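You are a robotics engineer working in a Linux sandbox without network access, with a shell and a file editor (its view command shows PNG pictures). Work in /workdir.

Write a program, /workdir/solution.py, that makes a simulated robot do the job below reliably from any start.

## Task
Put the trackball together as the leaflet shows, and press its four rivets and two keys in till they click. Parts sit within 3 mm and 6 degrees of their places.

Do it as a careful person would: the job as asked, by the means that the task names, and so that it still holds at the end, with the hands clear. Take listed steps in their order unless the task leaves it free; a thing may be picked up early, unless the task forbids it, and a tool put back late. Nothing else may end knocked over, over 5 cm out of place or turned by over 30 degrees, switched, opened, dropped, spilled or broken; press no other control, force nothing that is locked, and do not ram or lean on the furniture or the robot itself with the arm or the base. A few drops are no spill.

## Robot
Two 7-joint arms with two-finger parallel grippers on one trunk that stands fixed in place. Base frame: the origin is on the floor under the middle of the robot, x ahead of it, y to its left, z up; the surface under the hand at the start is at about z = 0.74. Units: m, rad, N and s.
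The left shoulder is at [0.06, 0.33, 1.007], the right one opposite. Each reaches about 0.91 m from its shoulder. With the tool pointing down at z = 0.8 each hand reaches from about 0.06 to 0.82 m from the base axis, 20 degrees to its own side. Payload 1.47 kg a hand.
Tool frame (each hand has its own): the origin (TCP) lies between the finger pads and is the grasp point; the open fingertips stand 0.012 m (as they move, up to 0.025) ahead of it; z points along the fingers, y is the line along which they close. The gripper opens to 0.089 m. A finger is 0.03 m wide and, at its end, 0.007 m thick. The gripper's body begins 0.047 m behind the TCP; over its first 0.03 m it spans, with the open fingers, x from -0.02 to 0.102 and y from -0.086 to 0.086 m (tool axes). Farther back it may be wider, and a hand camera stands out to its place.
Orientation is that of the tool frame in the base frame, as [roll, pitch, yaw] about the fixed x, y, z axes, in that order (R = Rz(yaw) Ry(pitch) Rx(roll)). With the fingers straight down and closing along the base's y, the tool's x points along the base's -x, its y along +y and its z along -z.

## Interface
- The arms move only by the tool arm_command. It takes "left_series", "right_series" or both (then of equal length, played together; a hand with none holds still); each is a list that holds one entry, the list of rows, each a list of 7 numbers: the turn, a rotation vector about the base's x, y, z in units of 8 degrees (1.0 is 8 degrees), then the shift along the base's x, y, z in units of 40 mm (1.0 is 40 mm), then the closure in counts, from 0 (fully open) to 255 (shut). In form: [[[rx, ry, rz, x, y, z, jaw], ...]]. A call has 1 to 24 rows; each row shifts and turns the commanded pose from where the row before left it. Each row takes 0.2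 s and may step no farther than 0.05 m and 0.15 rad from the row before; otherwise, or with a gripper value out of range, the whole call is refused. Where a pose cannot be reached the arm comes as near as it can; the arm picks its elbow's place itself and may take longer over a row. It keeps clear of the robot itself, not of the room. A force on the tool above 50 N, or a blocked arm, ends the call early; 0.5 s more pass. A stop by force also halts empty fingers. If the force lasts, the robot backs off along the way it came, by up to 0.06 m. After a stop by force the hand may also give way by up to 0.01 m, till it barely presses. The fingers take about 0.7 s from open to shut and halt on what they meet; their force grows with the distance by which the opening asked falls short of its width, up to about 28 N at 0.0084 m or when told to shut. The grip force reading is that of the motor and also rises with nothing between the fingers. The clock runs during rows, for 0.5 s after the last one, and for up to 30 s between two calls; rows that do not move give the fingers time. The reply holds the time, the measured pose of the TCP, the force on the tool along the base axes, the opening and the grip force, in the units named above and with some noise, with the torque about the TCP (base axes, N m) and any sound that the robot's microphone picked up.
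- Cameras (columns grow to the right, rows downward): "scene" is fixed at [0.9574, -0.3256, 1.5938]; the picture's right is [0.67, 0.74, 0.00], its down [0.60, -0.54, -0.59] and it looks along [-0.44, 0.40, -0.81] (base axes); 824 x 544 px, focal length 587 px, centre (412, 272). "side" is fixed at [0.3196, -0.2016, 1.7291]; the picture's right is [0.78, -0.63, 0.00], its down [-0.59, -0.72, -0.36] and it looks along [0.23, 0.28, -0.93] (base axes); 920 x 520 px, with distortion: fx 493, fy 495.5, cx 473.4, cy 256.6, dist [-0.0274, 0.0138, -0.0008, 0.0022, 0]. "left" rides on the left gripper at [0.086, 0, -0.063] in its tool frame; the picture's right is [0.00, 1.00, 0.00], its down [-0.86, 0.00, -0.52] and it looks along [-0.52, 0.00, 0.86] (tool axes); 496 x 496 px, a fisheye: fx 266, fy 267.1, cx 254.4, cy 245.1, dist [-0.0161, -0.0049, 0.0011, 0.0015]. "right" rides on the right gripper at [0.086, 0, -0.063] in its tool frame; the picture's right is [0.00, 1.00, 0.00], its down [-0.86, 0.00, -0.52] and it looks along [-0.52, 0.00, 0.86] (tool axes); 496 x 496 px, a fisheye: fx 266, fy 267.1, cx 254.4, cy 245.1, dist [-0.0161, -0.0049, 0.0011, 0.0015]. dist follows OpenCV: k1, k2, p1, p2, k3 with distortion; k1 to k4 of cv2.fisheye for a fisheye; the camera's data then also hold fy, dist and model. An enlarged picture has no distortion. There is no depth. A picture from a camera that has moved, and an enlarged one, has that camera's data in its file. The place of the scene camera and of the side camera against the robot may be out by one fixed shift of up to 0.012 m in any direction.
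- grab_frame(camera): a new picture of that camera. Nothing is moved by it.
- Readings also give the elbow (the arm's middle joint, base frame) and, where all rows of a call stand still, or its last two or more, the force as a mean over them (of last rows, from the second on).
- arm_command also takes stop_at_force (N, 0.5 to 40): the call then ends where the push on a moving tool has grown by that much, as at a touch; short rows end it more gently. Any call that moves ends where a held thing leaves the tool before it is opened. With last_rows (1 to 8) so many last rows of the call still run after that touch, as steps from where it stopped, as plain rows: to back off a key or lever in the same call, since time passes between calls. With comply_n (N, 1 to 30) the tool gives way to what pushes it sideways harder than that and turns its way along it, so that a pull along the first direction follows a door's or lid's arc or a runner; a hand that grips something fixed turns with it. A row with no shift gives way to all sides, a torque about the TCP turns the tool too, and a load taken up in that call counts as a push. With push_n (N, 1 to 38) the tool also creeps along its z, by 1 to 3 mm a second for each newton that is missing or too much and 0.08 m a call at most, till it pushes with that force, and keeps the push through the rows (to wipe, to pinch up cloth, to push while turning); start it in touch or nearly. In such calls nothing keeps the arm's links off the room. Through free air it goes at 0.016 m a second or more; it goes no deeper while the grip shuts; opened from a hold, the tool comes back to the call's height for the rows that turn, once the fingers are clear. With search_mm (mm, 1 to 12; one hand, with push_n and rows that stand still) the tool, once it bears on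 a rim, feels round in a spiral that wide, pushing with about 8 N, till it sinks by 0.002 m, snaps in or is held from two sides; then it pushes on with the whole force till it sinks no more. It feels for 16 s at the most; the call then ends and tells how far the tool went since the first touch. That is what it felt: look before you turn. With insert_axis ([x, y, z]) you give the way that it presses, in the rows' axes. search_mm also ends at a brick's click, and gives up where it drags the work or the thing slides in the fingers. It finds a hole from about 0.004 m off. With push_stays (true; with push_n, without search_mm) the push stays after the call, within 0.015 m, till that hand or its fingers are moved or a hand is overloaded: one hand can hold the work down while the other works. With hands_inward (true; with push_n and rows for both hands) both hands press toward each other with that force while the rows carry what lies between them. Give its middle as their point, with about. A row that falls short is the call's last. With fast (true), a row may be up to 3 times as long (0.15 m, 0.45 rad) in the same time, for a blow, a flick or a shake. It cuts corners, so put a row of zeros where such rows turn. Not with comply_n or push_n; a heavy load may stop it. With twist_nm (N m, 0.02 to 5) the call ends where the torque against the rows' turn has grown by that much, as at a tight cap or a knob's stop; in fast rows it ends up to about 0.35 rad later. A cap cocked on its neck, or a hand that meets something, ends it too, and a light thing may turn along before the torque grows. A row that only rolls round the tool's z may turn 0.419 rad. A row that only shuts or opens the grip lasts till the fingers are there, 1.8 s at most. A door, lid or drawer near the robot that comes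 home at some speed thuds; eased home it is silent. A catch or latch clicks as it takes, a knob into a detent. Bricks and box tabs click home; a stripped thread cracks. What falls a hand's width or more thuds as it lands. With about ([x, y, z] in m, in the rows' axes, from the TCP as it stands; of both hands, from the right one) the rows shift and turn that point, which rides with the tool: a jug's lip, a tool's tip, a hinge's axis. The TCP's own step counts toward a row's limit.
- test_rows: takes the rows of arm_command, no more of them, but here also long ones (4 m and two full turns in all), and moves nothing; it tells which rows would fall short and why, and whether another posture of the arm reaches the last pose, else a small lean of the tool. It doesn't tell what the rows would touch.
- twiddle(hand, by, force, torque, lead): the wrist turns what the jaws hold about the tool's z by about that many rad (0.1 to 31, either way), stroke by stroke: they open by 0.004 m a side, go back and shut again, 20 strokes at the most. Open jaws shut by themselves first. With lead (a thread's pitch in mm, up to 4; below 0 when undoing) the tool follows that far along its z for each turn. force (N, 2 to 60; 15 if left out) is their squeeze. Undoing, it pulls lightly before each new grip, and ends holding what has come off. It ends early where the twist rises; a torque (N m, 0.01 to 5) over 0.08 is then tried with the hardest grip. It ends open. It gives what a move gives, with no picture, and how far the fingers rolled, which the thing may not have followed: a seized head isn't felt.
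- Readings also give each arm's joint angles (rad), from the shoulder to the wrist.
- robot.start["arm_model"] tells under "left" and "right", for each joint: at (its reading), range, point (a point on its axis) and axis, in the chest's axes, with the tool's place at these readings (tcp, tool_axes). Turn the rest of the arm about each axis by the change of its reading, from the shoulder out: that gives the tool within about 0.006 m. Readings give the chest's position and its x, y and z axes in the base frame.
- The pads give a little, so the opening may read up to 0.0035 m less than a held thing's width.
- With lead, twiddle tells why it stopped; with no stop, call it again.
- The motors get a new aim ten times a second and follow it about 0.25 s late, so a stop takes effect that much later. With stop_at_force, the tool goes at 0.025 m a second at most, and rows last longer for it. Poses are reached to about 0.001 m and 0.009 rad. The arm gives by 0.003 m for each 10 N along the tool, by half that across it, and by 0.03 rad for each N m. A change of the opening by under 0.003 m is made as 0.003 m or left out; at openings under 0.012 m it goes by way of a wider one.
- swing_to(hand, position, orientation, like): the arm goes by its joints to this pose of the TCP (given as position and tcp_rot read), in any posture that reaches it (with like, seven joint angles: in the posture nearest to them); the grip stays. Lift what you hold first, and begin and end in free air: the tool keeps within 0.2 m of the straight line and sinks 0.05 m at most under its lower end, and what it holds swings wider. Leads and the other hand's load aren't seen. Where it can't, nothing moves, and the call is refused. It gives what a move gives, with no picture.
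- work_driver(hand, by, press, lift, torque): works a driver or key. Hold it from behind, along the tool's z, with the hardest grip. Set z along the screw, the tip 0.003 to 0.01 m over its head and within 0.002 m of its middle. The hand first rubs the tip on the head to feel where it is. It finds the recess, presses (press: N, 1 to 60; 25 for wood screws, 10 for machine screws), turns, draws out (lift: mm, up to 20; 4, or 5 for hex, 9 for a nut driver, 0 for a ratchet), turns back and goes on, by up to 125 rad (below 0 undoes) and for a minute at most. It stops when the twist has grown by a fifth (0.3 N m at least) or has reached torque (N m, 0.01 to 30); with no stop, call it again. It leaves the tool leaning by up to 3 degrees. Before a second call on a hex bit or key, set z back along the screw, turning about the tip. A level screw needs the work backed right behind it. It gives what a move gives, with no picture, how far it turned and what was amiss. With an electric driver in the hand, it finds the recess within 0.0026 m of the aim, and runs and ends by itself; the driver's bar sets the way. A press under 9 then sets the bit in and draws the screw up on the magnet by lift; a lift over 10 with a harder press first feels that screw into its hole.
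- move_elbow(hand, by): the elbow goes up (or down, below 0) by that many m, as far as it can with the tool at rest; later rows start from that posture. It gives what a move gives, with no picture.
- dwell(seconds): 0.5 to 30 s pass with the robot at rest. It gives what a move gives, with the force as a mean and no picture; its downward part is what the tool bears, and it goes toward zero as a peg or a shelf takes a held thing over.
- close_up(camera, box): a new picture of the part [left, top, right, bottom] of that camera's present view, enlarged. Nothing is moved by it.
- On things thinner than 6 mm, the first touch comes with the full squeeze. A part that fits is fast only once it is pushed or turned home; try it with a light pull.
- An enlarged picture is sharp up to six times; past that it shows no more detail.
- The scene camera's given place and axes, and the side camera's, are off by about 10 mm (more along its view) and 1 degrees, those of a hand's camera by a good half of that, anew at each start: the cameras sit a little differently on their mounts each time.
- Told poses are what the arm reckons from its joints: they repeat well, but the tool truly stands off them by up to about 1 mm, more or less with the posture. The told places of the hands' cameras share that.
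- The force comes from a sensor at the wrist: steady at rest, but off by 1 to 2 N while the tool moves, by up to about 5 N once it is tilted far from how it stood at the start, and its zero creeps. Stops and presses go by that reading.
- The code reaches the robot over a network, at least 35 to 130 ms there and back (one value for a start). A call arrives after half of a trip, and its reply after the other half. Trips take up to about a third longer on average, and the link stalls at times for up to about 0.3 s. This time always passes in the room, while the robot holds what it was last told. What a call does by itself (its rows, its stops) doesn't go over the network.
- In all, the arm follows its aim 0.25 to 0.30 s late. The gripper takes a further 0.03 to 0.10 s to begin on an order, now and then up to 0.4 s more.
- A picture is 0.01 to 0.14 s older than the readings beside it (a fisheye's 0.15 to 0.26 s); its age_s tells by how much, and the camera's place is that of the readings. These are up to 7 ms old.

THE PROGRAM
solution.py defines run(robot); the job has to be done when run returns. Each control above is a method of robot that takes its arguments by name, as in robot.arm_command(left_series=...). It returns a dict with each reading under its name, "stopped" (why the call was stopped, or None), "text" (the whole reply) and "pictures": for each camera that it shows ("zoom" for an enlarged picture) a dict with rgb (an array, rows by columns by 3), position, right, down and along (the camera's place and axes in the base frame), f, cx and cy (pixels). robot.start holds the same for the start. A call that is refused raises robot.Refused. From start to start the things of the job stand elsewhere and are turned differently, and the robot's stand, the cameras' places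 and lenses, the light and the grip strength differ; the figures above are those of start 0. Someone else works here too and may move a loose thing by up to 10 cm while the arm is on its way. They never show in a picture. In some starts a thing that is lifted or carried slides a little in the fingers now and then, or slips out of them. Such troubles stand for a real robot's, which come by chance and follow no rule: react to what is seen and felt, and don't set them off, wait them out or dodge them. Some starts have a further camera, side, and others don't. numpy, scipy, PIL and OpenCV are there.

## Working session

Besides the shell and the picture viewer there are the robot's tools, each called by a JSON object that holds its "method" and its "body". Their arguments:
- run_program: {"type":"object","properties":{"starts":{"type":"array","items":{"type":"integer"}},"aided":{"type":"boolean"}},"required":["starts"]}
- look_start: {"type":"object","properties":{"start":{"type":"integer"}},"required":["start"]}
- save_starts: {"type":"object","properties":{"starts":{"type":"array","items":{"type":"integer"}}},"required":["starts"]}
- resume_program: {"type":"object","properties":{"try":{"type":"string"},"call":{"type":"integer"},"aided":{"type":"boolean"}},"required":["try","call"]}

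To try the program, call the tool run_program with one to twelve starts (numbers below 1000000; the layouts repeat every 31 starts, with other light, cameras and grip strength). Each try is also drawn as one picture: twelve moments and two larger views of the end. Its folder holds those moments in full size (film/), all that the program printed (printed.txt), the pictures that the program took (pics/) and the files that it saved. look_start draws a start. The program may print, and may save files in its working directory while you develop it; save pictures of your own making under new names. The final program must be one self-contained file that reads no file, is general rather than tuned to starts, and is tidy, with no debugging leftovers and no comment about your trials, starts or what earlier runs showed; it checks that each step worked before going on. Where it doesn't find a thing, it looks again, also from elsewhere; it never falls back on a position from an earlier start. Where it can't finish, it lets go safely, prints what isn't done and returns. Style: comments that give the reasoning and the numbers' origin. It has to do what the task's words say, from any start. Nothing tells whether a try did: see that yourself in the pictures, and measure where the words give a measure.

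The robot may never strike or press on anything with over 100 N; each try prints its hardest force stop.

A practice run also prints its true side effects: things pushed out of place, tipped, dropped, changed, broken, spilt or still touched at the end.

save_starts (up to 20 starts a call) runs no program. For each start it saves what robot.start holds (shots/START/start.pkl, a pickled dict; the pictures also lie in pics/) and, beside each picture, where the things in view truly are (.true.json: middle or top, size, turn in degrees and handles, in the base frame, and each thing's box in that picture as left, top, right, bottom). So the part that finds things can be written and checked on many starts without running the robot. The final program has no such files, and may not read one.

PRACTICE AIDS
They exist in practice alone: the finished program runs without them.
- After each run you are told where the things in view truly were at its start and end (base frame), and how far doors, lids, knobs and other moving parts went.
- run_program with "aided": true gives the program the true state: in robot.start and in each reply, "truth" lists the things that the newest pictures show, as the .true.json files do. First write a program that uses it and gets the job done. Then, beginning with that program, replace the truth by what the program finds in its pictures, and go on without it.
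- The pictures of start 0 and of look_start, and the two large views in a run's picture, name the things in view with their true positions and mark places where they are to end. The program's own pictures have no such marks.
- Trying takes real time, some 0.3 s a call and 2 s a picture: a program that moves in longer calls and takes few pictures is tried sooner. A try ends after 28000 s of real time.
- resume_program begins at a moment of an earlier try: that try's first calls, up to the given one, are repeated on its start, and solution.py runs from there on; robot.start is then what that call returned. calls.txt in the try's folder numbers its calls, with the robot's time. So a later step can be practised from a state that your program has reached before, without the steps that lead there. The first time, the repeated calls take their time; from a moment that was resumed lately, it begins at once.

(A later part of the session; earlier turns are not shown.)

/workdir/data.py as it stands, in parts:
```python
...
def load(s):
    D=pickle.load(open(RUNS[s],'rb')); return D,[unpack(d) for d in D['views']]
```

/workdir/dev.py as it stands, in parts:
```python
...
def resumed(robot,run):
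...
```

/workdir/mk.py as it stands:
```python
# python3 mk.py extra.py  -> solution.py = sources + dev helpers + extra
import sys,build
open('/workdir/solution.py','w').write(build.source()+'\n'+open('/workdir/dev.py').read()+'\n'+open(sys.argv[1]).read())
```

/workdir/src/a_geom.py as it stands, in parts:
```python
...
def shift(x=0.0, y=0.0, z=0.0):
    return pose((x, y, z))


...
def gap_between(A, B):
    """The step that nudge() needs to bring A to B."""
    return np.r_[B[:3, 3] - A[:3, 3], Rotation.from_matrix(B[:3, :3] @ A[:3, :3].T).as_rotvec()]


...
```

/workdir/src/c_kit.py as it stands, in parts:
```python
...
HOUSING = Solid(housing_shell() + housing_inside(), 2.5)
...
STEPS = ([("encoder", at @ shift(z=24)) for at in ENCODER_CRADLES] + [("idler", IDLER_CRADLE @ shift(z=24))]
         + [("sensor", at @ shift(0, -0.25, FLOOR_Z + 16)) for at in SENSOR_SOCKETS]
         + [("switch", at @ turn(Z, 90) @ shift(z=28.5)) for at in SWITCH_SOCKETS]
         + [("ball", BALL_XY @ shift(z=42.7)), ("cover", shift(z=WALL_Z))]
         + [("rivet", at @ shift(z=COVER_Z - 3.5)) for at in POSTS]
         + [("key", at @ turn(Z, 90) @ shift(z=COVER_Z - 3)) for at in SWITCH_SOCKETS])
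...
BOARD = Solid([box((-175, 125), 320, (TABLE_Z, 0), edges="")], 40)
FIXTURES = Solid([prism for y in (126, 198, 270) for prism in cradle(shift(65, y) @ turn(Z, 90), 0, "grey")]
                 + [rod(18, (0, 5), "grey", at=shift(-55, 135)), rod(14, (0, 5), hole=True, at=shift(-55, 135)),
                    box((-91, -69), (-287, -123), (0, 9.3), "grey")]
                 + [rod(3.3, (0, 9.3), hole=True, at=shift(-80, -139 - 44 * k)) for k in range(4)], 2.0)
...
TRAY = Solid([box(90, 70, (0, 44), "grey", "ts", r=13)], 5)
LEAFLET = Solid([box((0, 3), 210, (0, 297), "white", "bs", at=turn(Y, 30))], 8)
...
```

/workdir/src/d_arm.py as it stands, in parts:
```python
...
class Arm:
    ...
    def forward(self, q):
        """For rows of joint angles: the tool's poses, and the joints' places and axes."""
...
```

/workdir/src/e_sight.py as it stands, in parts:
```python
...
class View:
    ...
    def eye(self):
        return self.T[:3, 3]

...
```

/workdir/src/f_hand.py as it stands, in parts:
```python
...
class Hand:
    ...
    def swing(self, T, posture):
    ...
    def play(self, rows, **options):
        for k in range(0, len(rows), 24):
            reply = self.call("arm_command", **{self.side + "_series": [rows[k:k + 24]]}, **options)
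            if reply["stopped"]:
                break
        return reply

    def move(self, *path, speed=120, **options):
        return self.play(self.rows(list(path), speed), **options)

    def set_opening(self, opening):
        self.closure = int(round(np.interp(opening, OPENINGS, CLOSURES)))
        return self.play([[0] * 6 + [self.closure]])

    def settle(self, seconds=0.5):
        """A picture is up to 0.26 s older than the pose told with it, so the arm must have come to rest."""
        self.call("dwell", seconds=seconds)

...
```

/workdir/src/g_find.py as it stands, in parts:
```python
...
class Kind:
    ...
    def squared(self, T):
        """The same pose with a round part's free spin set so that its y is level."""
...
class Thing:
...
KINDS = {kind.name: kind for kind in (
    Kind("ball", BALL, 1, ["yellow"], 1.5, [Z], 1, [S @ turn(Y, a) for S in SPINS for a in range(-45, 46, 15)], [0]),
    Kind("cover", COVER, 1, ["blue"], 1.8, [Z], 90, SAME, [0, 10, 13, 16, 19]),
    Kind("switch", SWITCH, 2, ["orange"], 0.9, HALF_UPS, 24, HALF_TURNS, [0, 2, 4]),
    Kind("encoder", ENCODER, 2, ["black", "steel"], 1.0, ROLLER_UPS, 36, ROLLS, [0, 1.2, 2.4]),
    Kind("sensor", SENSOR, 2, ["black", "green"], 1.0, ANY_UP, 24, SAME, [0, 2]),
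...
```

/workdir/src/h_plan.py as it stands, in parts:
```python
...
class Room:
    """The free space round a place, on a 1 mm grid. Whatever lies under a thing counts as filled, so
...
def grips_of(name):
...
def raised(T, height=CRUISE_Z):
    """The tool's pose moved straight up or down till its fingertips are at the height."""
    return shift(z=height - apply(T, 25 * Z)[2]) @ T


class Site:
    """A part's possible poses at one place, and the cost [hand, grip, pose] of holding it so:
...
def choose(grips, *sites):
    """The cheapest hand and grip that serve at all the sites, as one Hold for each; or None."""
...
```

```bash
cd /workdir && cut -c1-170 runs/017_start1/printed.txt | sed 's/stopped in row.*tool got/STOP/' | head -64; python3 -c "
import cv2;im=cv2.imread('runs/017_start1/steps.png');print(im.shape);cv2.imwrite('v/m0.png',cv2.resize(im,None,fx=.85,fy=.85,interpolation=cv2.INTER_AREA))"
```

```text
== encoder left 41.1 drop 0.0 t 61.4
 seen [-0.59 -0.51  0.04  0.35 -0.05 -0.21] 0.8 gap 47.5
 approach None [-0.11 -0.25 -0.17]
 closed 40.800000000000004 27.4 [0.7, 0.0, 0.2] None
 lifted 40.800000000000004 [0.3, 0.1, -0.5] None
 housing [ 0.12  0.59  0.28  0.   -0.01 -0.  ] held (tool axes) [-1.06  0.27 -0.86  0.38  0.   -0.02] 0.84
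   home [ -0.41   0.66 -13.55] [ 0.15 -0.29 -0.  ]
   home [ 0.21 -0.45  0.35] [ 0.15 -0.29 -0.  ]
   home [-0.59  0.85 -1.05] [ 0.15 -0.29 -0.  ]
   home [ 0.31 -0.45  0.25] [ 0.15 -0.29 -0.  ]
   home [ 0.31 -0.25  0.15] [ 0.15 -0.29 -0.  ]
   home [ 0.31 -0.35  0.15] [ 0.15 -0.29 -0.  ]
 down STOP [ 0
 result [ 0.71  0.27 -0.28 -0.03 -0.01 -0.32] 0.89
== encoder left 41.1 drop 1.1999999999999993 t 98.8
 seen [-0.6   0.38  0.18  0.12  0.03 -0.12] 0.82 gap 48.800000000000004
 approach None [-0.76 -0.4  -0.18]
 closed 40.800000000000004 27.2 [0.9, 0.6, 0.1] None
 lifted 40.800000000000004 [0.6, 0.7, -0.5] None
 housing [-0.28  0.15  0.21 -0.   -0.    0.  ] held (tool axes) [-0.15  0.42 -0.12  2.34  0.01  0.96] 0.6
   home [ -0.55  -0.07 -12.29] [-0.15 -2.22  1.17]
   home [-0.19  0.21 -0.32] [ 0.06  0.19 -0.14]
   home [ 0.06  0.11 -0.01] [ 0.06  0.08 -0.14]
 down STOP [0.
 result [ 0.35 -0.75 -0.14  0.   -0.07 -0.04] 0.88
== idler right 34.2 drop 1.1999999999999993 t 132.1
 seen [-0.37  0.99 -0.36 -0.04 -0.34 -0.05] 0.69 gap 40.800000000000004
 approach None [-0.27 -0.6   0.29]
 closed 34.0 28.2 [-0.7, -0.1, 0.3] None
 lifted 34.0 [-0.4, -0.1, -0.5] None
 housing [-0.42  0.99  0.13 -0.    0.   -0.  ] held (tool axes) [ 0.43 -0.1   0.54 -0.34 -0.    0.02] 0.8
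   home [ -1.92   0.42 -12.16] [-0.    0.41 -0.  ]
   home [ 0.39 -0.7   0.43] [-0.    0.41 -0.  ]
   home [ 0.7   1.2  -1.27] [-0.    0.41 -0.  ]
   home [-0.11 -0.7   0.33] [-0.    0.41 -0.  ]
   home [-0.7   0.1   0.44] [-0.    0.41 -0.  ]
   home [ 0.79 -0.3  -0.47] [-0.    0.41 -0.  ]
 down None [-0.39 -0.63  1.19] [-0.6, -0.2, 0.1]
 result [ 0.86  0.74  1.84  0.19  0.18 -0.16] 0.84
== sensor left 5.6 drop 2.0 t 172.5
 seen [ 0.04  0.43 -0.08 -0.04  0.14  0.05] 0.92 gap 12.0
 approach None [-0.07  0.29 -0.03]
 closed 6.0 27.0 [0.7, 0.4, 0.2] None
 lifted 6.0 [0.6, 0.4, -0.3] None
 housing [-0.17  0.11 -0.01  0.   -0.   -0.  ] held (tool axes) [-0.08 -0.61 -0.07  2.23 -0.61 -0.43] 0.71
   home [ -1.22  -0.13 -13.88] [-0.85  2.3  -1.3 ]
   home [-0.09  0.37 -0.46] [ 0.46 -0.26  0.25]
   home [-0.26 -0.37 -0.28] [-0.34 -0.14 -0.24]
   home [-0.03 -0.08  1.02] [-0.34 -0.14 -0.13]
   home [ 0.86  0.42 -0.08] [-0.34 -0.14 -0.13]
   home [-0.53 -0.38 -0.68] [-0.34 -0.14 -0.13]
 down STOP [-0
 result [ 0.27  0.88 -1.6  -1.66  1.1   1.54] 0.75
== sensor right 22.0 drop 0.0 t 213.2
 seen [ 0.07  0.43 -0.13 -0.09  0.35  0.21] 0.91 gap 28.8
 approach None [0.65 0.08 0.69]
 closed 22.0 27.9 [-0.2, -0.1, 0.4] None
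 lifted 22.0 [-0.1, 0.0, 0.7] None
 housing [-0.36  0.49  0.04 -0.   -0.   -0.  ] held (tool axes) [-0.87 -0.36 -0.86  0.22 -1.46 -0.13] 0.78
   home [  0.17   1.76 -14.12] [ 1.37 -0.18 -0.45]
   home [-0.57  0.49  0.22] [-0.01  0.09  0.03]
   home [ 0.35 -0.61  0.82] [-0.01  0.04  0.02]
   home [-0.14  0.59 -0.38] [-0.01  0.04  0.13]
   home [ 0.54 -0.61 -0.18] [-0.01  0.04  0.02]
(1900, 1140, 3)
```

View /workdir/v/m0.png

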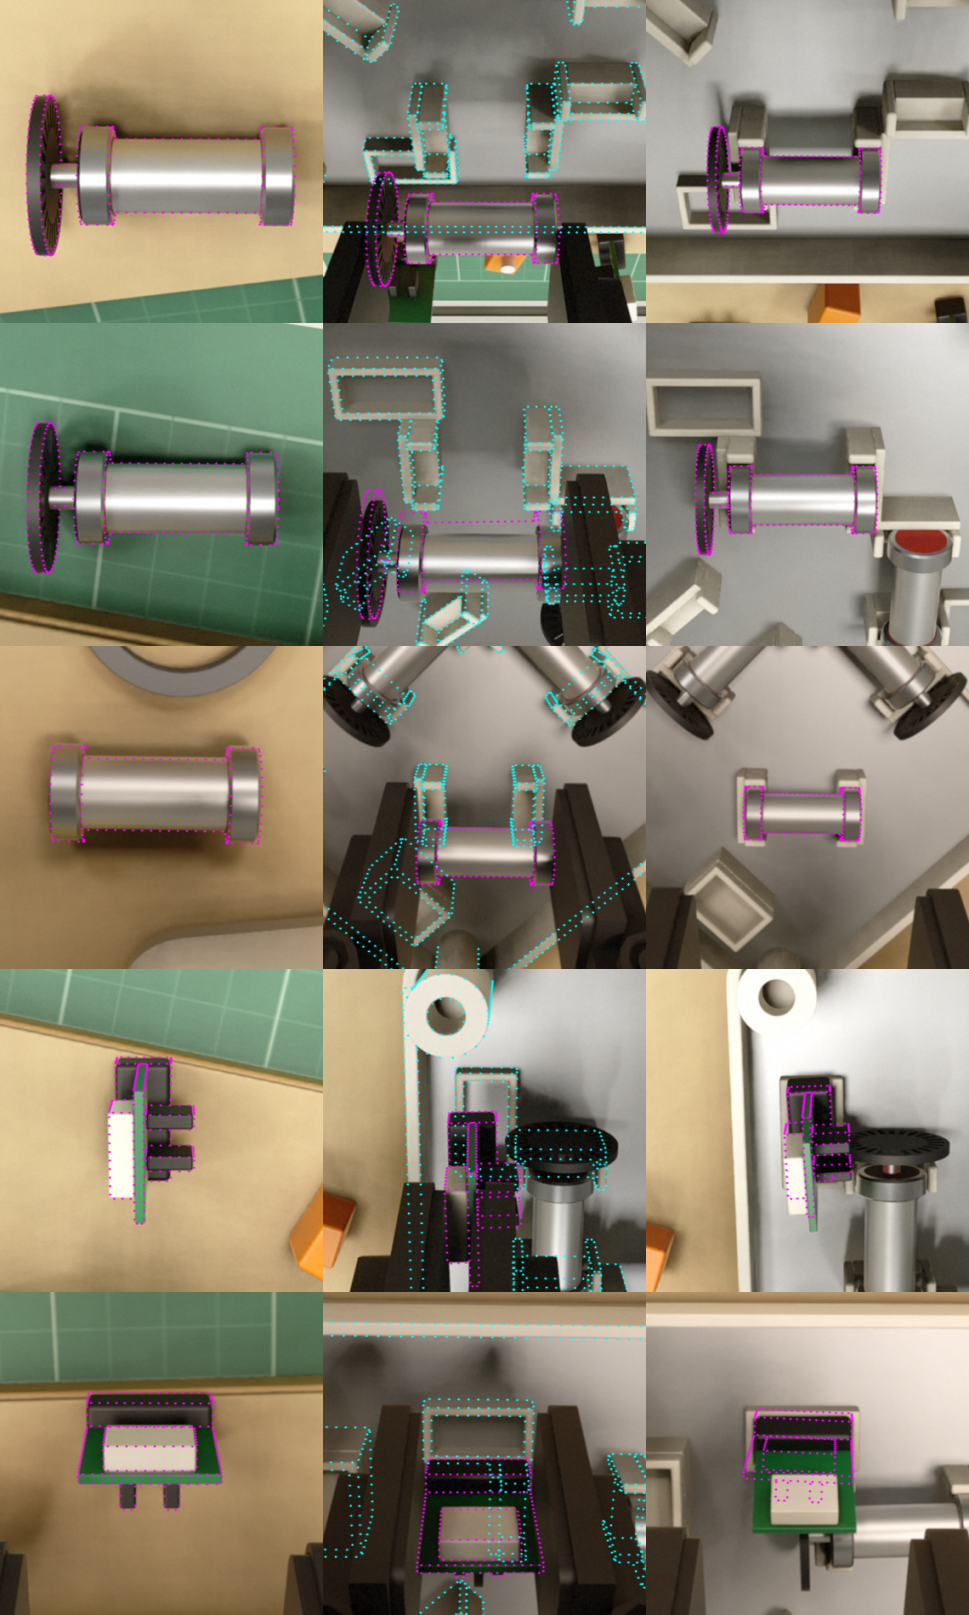

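```bash
cd /workdir && grep -h tiny runs/01[34]_start0/printed.txt | head -16; grep -n " down" runs/017_start1/printed.txt | sed 's/stopped in row.*tool got/STOP/'; awk '{print $1,$2,$4}' runs/017_start1/calls.txt | sed -n '138,215p' | tr '\n' ';'
```

```text
tiny [-0.08 -0.03  0.18] [-0.38 -0.03  0.18] [ 0.52  0.33 -0.02  2.11  0.01  0.7   2.59]
tiny [-0.08 -0.03  0.18] [-0.68 -0.03  0.18] [ 0.52  0.33 -0.02  2.11  0.01  0.7   2.59]
tiny [ 0.72 -0.52  0.08] [-0.18 -0.52  0.08] [ 0.52  0.33 -0.02  2.1   0.01  0.71  2.59]
tiny [1.42 0.28 0.18] [0.22 0.28 0.18] [ 0.52  0.33 -0.02  2.1   0.01  0.71  2.58]
tiny [1.32 0.18 0.18] [-0.18  0.18  0.18] [ 0.52  0.33 -0.02  2.1   0.01  0.71  2.59]
tiny [1.42 0.18 0.18] [-0.38  0.18  0.18] [ 0.52  0.33 -0.02  2.1   0.01  0.71  2.59]
tiny [ 2.12 -0.42  0.18] [ 0.02 -0.42  0.18] [ 0.52  0.34 -0.02  2.1   0.01  0.71  2.59]
tiny [ 2.12 -0.32  0.18] [-0.28 -0.32  0.18] [ 0.52  0.34 -0.02  2.1   0.01  0.71  2.59]
tiny [2.82 0.28 0.28] [0.12 0.28 0.28] [ 0.51  0.34 -0.02  2.1   0.01  0.71  2.58]
tiny [2.72 0.18 0.18] [-0.28  0.18  0.18] [ 0.51  0.34 -0.02  2.1   0.01  0.71  2.58]
tiny [0. 0. 0.] [ 0.515  0.33  -0.017  2.107  0.007  0.705  2.587]
tiny [0. 0. 0.] [ 0.515  0.33  -0.017  2.107  0.007  0.705  2.587]
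tiny [0. 0. 0.] [ 0.515  0.33  -0.017  2.107  0.007  0.705  2.587]
tiny [0. 0. 0.] [ 0.515  0.33  -0.017  2.107  0.007  0.705  2.587]
tiny [0. 0. 0.] [ 0.515  0.33  -0.017  2.107  0.007  0.705  2.587]
tiny [0. 0. 0.] [ 0.515  0.33  -0.017  2.107  0.007  0.705  2.587]
13: down STOP [ 0.34 -0.33  3.84] [0.0, 1.1, -0.2]
24: down STOP [0.2  1.71 3.  ] [0.4, 0.7, 0.0]
38: down None [-0.39 -0.63  1.19] [-0.6, -0.2, 0.1]
52: down STOP [-0.06 -0.66  5.45] [-0.5, -0.1, 0.8]
66: down STOP [0.24 0.61 5.68] [-0.2, -0.1, 0.5]
138 163.8 arm_command;139 165.9 arm_command;140 166.9 arm_command;141 168.6 arm_command;142 170.0 arm_command;143 171.1 dwell;144 171.2 close_up;145 172.5 arm_command;146 177.3 swing_to;147 181.8 swing_to;148 183.1 arm_command;149 184.7 arm_command;150 185.8 dwell;151 186.0 close_up;152 189.1 arm_command;153 190.1 arm_command;154 192.0 arm_command;155 194.9 swing_to;156 196.8 arm_command;157 197.9 dwell;158 198.0 close_up;159 199.6 arm_command;160 200.4 arm_command;161 201.3 arm_command;162 202.1 arm_command;163 203.0 arm_command;164 203.8 arm_command;165 206.2 arm_command;166 207.6 arm_command;167 209.2 arm_command;168 210.7 arm_command;169 211.8 dwell;170 211.9 close_up;171 213.2 arm_command;172 216.5 swing_to;173 220.7 swing_to;174 221.7 arm_command;175 223.4 arm_command;176 224.5 dwell;177 224.6 close_up;178 227.9 arm_command;179 229.0 arm_command;180 231.0 arm_command;181 233.6 swing_to;182 235.7 arm_command;183 236.8 dwell;184 236.9 close_up;185 238.5 arm_command;186 239.4 arm_command;187 240.2 arm_command;188 241.1 arm_command;189 241.9 arm_command;190 242.8 arm_command;191 244.7 arm_command;192 245.7 arm_command;193 247.4 arm_command;194 248.8 arm_command;195 249.9 dwell;196 250.1 close_up;197 251.3 arm_command;198 254.6 swing_to;199 257.2 swing_to;200 258.3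 arm_command;201 260.3 arm_command;202 261.4 dwell;203 261.5 close_up;204 264.6 arm_command;205 265.7 arm_command;206 267.6 arm_command;
```

```bash
cd /workdir && cat > r4.py <<'E'
def run(robot):
    c=resumed(robot,'016_start1'); h=min(c.hands,key=lambda h:h.gap); h.closure=255; T0=h.tool; ims=[]
    d=h.base[:3,:3].T@-Z
    r=h.play([[0]*6+[255]]*2,push_n=10,search_mm=3,insert_axis=d.tolist()); print(r['text']); print(gap_between(T0,h.tool)*[1,1,1,57,57,57])
    h.settle(); print(h.readings[h.side+'_ft_force'],gap_between(T0,h.tool)[:3])
    h.set_opening(h.gap+5); h.move(shift(z=25)@h.tool,speed=30)
E
python3 mk.py r4.py
```

```text
(no output)
```

{"method": "resume_program", "body": {"try": "017_start1", "call": 191}}

```text
start 1: the program ran to its end; ended at 262 s after 4 calls; force stops 0; side effects: tb sensor1 is still touched; picture: runs/018_start1/film.png
truly, at the start (base frame, m): encoder roller middle [0.475, 0.231, 0.76], turned 77.0 degrees; encoder roller middle [0.773, 0.248, 0.75], turned 98.0 degrees; idler roller middle [0.557, 0.091, 0.758], turned -6.0 degrees; optical sensor middle [0.733, 0.032, 0.766], turned 12.0 degrees; optical sensor middle [0.738, -0.046, 0.766], turned -91.0 degrees; click switch middle [0.722, -0.007, 0.76], turned -18.0 degrees; click switch middle [0.551, 0.299, 0.76], turned -150.0 degrees; yellow ball middle [0.499, -0.075, 0.779], turned -82.0 degrees; trackball cover middle [0.667, -0.317, 0.766], turned -56.0 degrees; push rivet middle [0.58, -0.177, 0.757], turned -120.0 degrees; push rivet middle [0.602, -0.124, 0.757], turned -11.0 degrees; push rivet middle [0.509, -0.144, 0.757], turned 113.0 degrees; push rivet middle [0.521, -0.359, 0.745], turned 81.0 degrees; click key middle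 [0.664, -0.146, 0.76], turned -121.0 degrees; click key middle [0.504, -0.282, 0.76], turned 141.0 degrees; trackball housing middle [0.62, -0.01, 0.777], turned -90.0 degrees
truly, at the end (base frame, m): encoder roller middle [0.657, -0.017, 0.774], turned -91.0 degrees; encoder roller middle [0.625, 0.015, 0.774], turned -178.0 degrees; idler roller middle [0.608, -0.034, 0.774], turned -45.0 degrees; optical sensor middle [0.673, -0.036, 0.776], turned -87.0 degrees; optical sensor middle [0.604, 0.032, 0.779], turned 0.0 degrees; click switch middle [0.722, -0.007, 0.76], turned -18.0 degrees; click switch middle [0.551, 0.299, 0.76], turned -150.0 degrees; yellow ball middle [0.499, -0.075, 0.779], turned -82.0 degrees; trackball cover middle [0.667, -0.317, 0.766], turned -56.0 degrees; push rivet middle [0.58, -0.178, 0.757], turned -47.0 degrees; push rivet middle [0.602, -0.123, 0.757], turned 77.0 degrees; push rivet middle [0.51, -0.144, 0.757], turned 37.0 degrees; push rivet middle [0.521, -0.359, 0.745], turned 81.0 degrees; click key middle [0.664, -0.146, 0.76], turned -121.0 degrees; click key middle [0.504, -0.282, 0.76], turned 141.0 degrees; trackball housing middle [0.62, -0.01, 0.777], turned -90.0 degrees
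time_s: 257.7
left_position: [0.3001, 0.4297, 0.9704]
left_tcp_rot: [-3.14, -0.002, -2.091]
left_ft_force: [0.4, -0.1, 0.1]
left_mean force: [0.37, -0.02, -0.04]
left_torque: [0.02, 0.06, 0.01]
left_finger_gap: 0.0
left_grasp_force: 22.6
left_joint angles: [-0.319, -0.768, -0.063, 2.665, -0.044, 1.243, -2.442]
left_elbow: [-0.098, 0.281, 1.2541]
right_position: [0.6042, 0.0382, 0.8016]
right_tcp_rot: [3.136, -0.286, 1.569]
right_ft_force: [-0.3, -0.1, 0.1]
right_mean force: [-0.2, -0.07, 0.11]
right_torque: [0.03, -0.06, -0.01]
right_finger_gap: 0.022
right_grasp_force: 28.0
right_joint angles: [0.408, 0.73, 0.159, 1.548, 0.209, 0.733, -1.197]
right_elbow: [0.2711, -0.2299, 1.191]
left joints allow a turn about the tool's z of: [1.92, -6.283]
chest position: [-0.0, -0.0001, 1.007]
chest axes: [[1.0, 0.0, 0.0], [0.0, 1.0, 0.0], [0.0, 0.0, 1.0]]
[  0.31  -0.47 -79.8    0.     0.     0.  ]
[0.3, -0.2, 0.2] [  0.31  -0.47 -79.8 ]
```

```bash
cd /workdir && sed -i 's/h=min(c.hands,key=lambda h:h.gap)/h=min(c.hands,key=lambda h:h.tool[2,3])/; s/print(r\[.text.\])/print([l for l in r["text"].split("\\n") if not l.startswith(("left_","right_","chest"))],r["stopped"],list(r))/' r4.py && python3 mk.py r4.py
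```

```text
(no output)
```

{"method": "resume_program", "body": {"try": "017_start1", "call": 191}}

```text
start 1: the program ran to its end; ended at 255 s after 4 calls; force stops 0; side effects: none; picture: runs/019_start1/film.png
truly, at the start (base frame, m): encoder roller middle [0.475, 0.231, 0.76], turned 77.0 degrees; encoder roller middle [0.773, 0.248, 0.75], turned 98.0 degrees; idler roller middle [0.557, 0.091, 0.758], turned -6.0 degrees; optical sensor middle [0.733, 0.032, 0.766], turned 12.0 degrees; optical sensor middle [0.738, -0.046, 0.766], turned -91.0 degrees; click switch middle [0.722, -0.007, 0.76], turned -18.0 degrees; click switch middle [0.551, 0.299, 0.76], turned -150.0 degrees; yellow ball middle [0.499, -0.075, 0.779], turned -82.0 degrees; trackball cover middle [0.667, -0.317, 0.766], turned -56.0 degrees; push rivet middle [0.58, -0.177, 0.757], turned -120.0 degrees; push rivet middle [0.602, -0.124, 0.757], turned -11.0 degrees; push rivet middle [0.509, -0.144, 0.757], turned 113.0 degrees; push rivet middle [0.521, -0.359, 0.745], turned 81.0 degrees; click key middle [0.664, -0.146, 0.76], turned -121.0 degrees; click key middle [0.504, -0.282, 0.76], turned 141.0 degrees; trackball housing middle [0.62, -0.01, 0.777], turned -90.0 degrees
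truly, at the end (base frame, m): encoder roller middle [0.657, -0.017, 0.774], turned -91.0 degrees; encoder roller middle [0.625, 0.015, 0.774], turned -178.0 degrees; idler roller middle [0.608, -0.034, 0.774], turned -45.0 degrees; optical sensor middle [0.674, -0.036, 0.776], turned -87.0 degrees; optical sensor middle [0.606, 0.031, 0.773], turned 0.0 degrees; click switch middle [0.722, -0.007, 0.76], turned -18.0 degrees; click switch middle [0.551, 0.299, 0.76], turned -150.0 degrees; yellow ball middle [0.499, -0.075, 0.779], turned -82.0 degrees; trackball cover middle [0.667, -0.317, 0.766], turned -56.0 degrees; push rivet middle [0.581, -0.178, 0.757], turned -47.0 degrees; push rivet middle [0.602, -0.123, 0.757], turned 77.0 degrees; push rivet middle [0.51, -0.144, 0.757], turned 37.0 degrees; push rivet middle [0.521, -0.359, 0.745], turned 81.0 degrees; click key middle [0.664, -0.146, 0.76], turned -121.0 degrees; click key middle [0.504, -0.282, 0.76], turned 141.0 degrees; trackball housing middle [0.62, -0.01, 0.777], turned -90.0 degrees
['time_s: 251.0', "right joints allow a turn about the tool's z of: [4.712, -2.443]", 'the right tool went since the first touch: [0.0002, -0.0026, -0.0057]', 'stopped in row 2 (right hand): it sank and bears again, or is held from two sides; the commanded pose is now the measured one'] stopped in row 2 (right hand): it sank and bears again, or is held from two sides; the commanded pose is now the measured one ['stopped', 'text', 'time_s', 'left_position', 'left_tcp_rot', 'left_ft_force', 'left_mean force', 'left_torque', 'left_finger_gap', 'left_grasp_force', 'left_joint angles', 'left_elbow', 'right_position', 'right_tcp_rot', 'right_ft_force', 'right_mean force', 'right_torque', 'right_finger_gap', 'right_grasp_force',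 'right_joint angles', 'right_elbow', "right joints allow a turn about the tool's z of", 'the right tool went since the first touch', 'chest position', 'chest axes', 'stopped in row 2 (right hand)', 'pictures']
[ 0.48 -2.59 -5.9   0.8   0.5  -0.13]
[-0.6, -0.1, 0.6] [ 0.58 -2.59 -5.9 ]
```

```bash
cd /workdir && cat > r4.py <<'E'
def run(robot):
    c=resumed(robot,'016_start1'); h=c.hands[0]; h.closure=255
    W=[Thing(BOARD,np.eye(4)),Thing(HOUSING,np.eye(4)),Thing(FIXTURES,np.eye(4)),Thing(TRAY,shift(117.5,422,-10)),Thing(LEAFLET,shift(215,-40,-10))]
    W+=[Thing(KINDS[k].solid,KINDS[k].squared(T),KINDS[k]) for k,T in pickle.load(open(f'/workdir/v/found1.pkl','rb'))]
    for name,seat in STEPS[:6]:
        kind=KINDS[name]; G=grips_of(name); part=[t for t in W if t.kind is kind and t.seat is None][0]; others=[t for t in W if t is not part]
        if name=='switch':
            goal=Site(c.hands,Room(others,seat[:3,3]),G,np.vstack([shift(z=d)@seat@kind.twins for d in kind.drops]),False,np.repeat(kind.drops,len(kind.twins))*.3)
            a,b=choose(G,Site(c.hands,Room(others,part.middle),G,part.T@kind.twins,True),goal)
        part.T=part.seat=seat
    def line(q0,q1):
        T=h.base@h.arm.forward(q0+np.linspace(0,1,7)[:,None]*(q1-q0))[0]; print(q0,q1); print(T[:,:3,3].round().tolist())
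    q0=h.joints; T0=h.tool; line(q0,b.posture)
    for f in (.5,):
        q=q0+f*(b.posture-q0); T=h.base@h.arm.forward(q[None])[0][0]
        try: h.swing(T,q); print('ok',h.joints); h.swing(raised(b.tool),b.posture); print('ok2',h.joints)
        except Trouble as e: print(e)
    try: h.swing(T0,q0); print('back ok')
    except Trouble as e: print(e)
E
python3 mk.py r4.py
```

```text
(no output)
```

{"method": "resume_program", "body": {"try": "017_start1", "call": 206}}

```text
start 1: the program ran to its end; ended at 278 s after 3 calls; force stops 0; side effects: tb switch0 is still touched; picture: runs/020_start1/film.png
truly, at the start (base frame, m): encoder roller middle [0.475, 0.231, 0.76], turned 77.0 degrees; encoder roller middle [0.773, 0.248, 0.75], turned 98.0 degrees; idler roller middle [0.557, 0.091, 0.758], turned -6.0 degrees; optical sensor middle [0.733, 0.032, 0.766], turned 12.0 degrees; optical sensor middle [0.738, -0.046, 0.766], turned -91.0 degrees; click switch middle [0.722, -0.007, 0.76], turned -18.0 degrees; click switch middle [0.551, 0.299, 0.76], turned -150.0 degrees; yellow ball middle [0.499, -0.075, 0.779], turned -82.0 degrees; trackball cover middle [0.667, -0.317, 0.766], turned -56.0 degrees; push rivet middle [0.58, -0.177, 0.757], turned -120.0 degrees; push rivet middle [0.602, -0.124, 0.757], turned -11.0 degrees; push rivet middle [0.509, -0.144, 0.757], turned 113.0 degrees; push rivet middle [0.521, -0.359, 0.745], turned 81.0 degrees; click key middle [0.664, -0.146, 0.76], turned -121.0 degrees; click key middle [0.504, -0.282, 0.76], turned 141.0 degrees; trackball housing middle [0.62, -0.01, 0.777], turned -90.0 degrees
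truly, at the end (base frame, m): encoder roller middle [0.657, -0.017, 0.774], turned -91.0 degrees; encoder roller middle [0.625, 0.015, 0.774], turned -178.0 degrees; idler roller middle [0.608, -0.034, 0.774], turned -45.0 degrees; optical sensor middle [0.673, -0.036, 0.776], turned -87.0 degrees; optical sensor middle [0.605, 0.027, 0.775], turned 0.0 degrees; click switch middle [0.569, -0.039, 0.899], turned -91.0 degrees; click switch middle [0.551, 0.299, 0.76], turned -150.0 degrees; yellow ball middle [0.499, -0.075, 0.779], turned -82.0 degrees; trackball cover middle [0.667, -0.317, 0.766], turned -56.0 degrees; push rivet middle [0.58, -0.178, 0.757], turned -47.0 degrees; push rivet middle [0.602, -0.123, 0.757], turned 77.0 degrees; push rivet middle [0.51, -0.144, 0.757], turned 37.0 degrees; push rivet middle [0.521, -0.359, 0.745], turned 81.0 degrees; click key middle [0.664, -0.146, 0.76], turned -121.0 degrees; click key middle [0.504, -0.282, 0.76], turned 141.0 degrees; trackball housing middle [0.62, -0.01, 0.777], turned -90.0 degrees
[ 0.46  0.81  0.04  1.07 -0.09  1.   -2.92] [0.5  0.46 0.06 1.6  0.24 0.96 1.99]
[[94.0, 5.0, 176.0], [72.0, -3.0, 176.0], [49.0, -9.0, 176.0], [25.0, -14.0, 176.0], [0.0, -18.0, 175.0], [-25.0, -21.0, 175.0], [-51.0, -22.0, 174.0]]
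ok [ 0.48  0.63  0.06  1.33  0.07  0.98 -0.46]
ok2 [0.53 0.46 0.02 1.6  0.26 0.96 1.98]
the left arm would not swing: it found no way there; nothing moved
```

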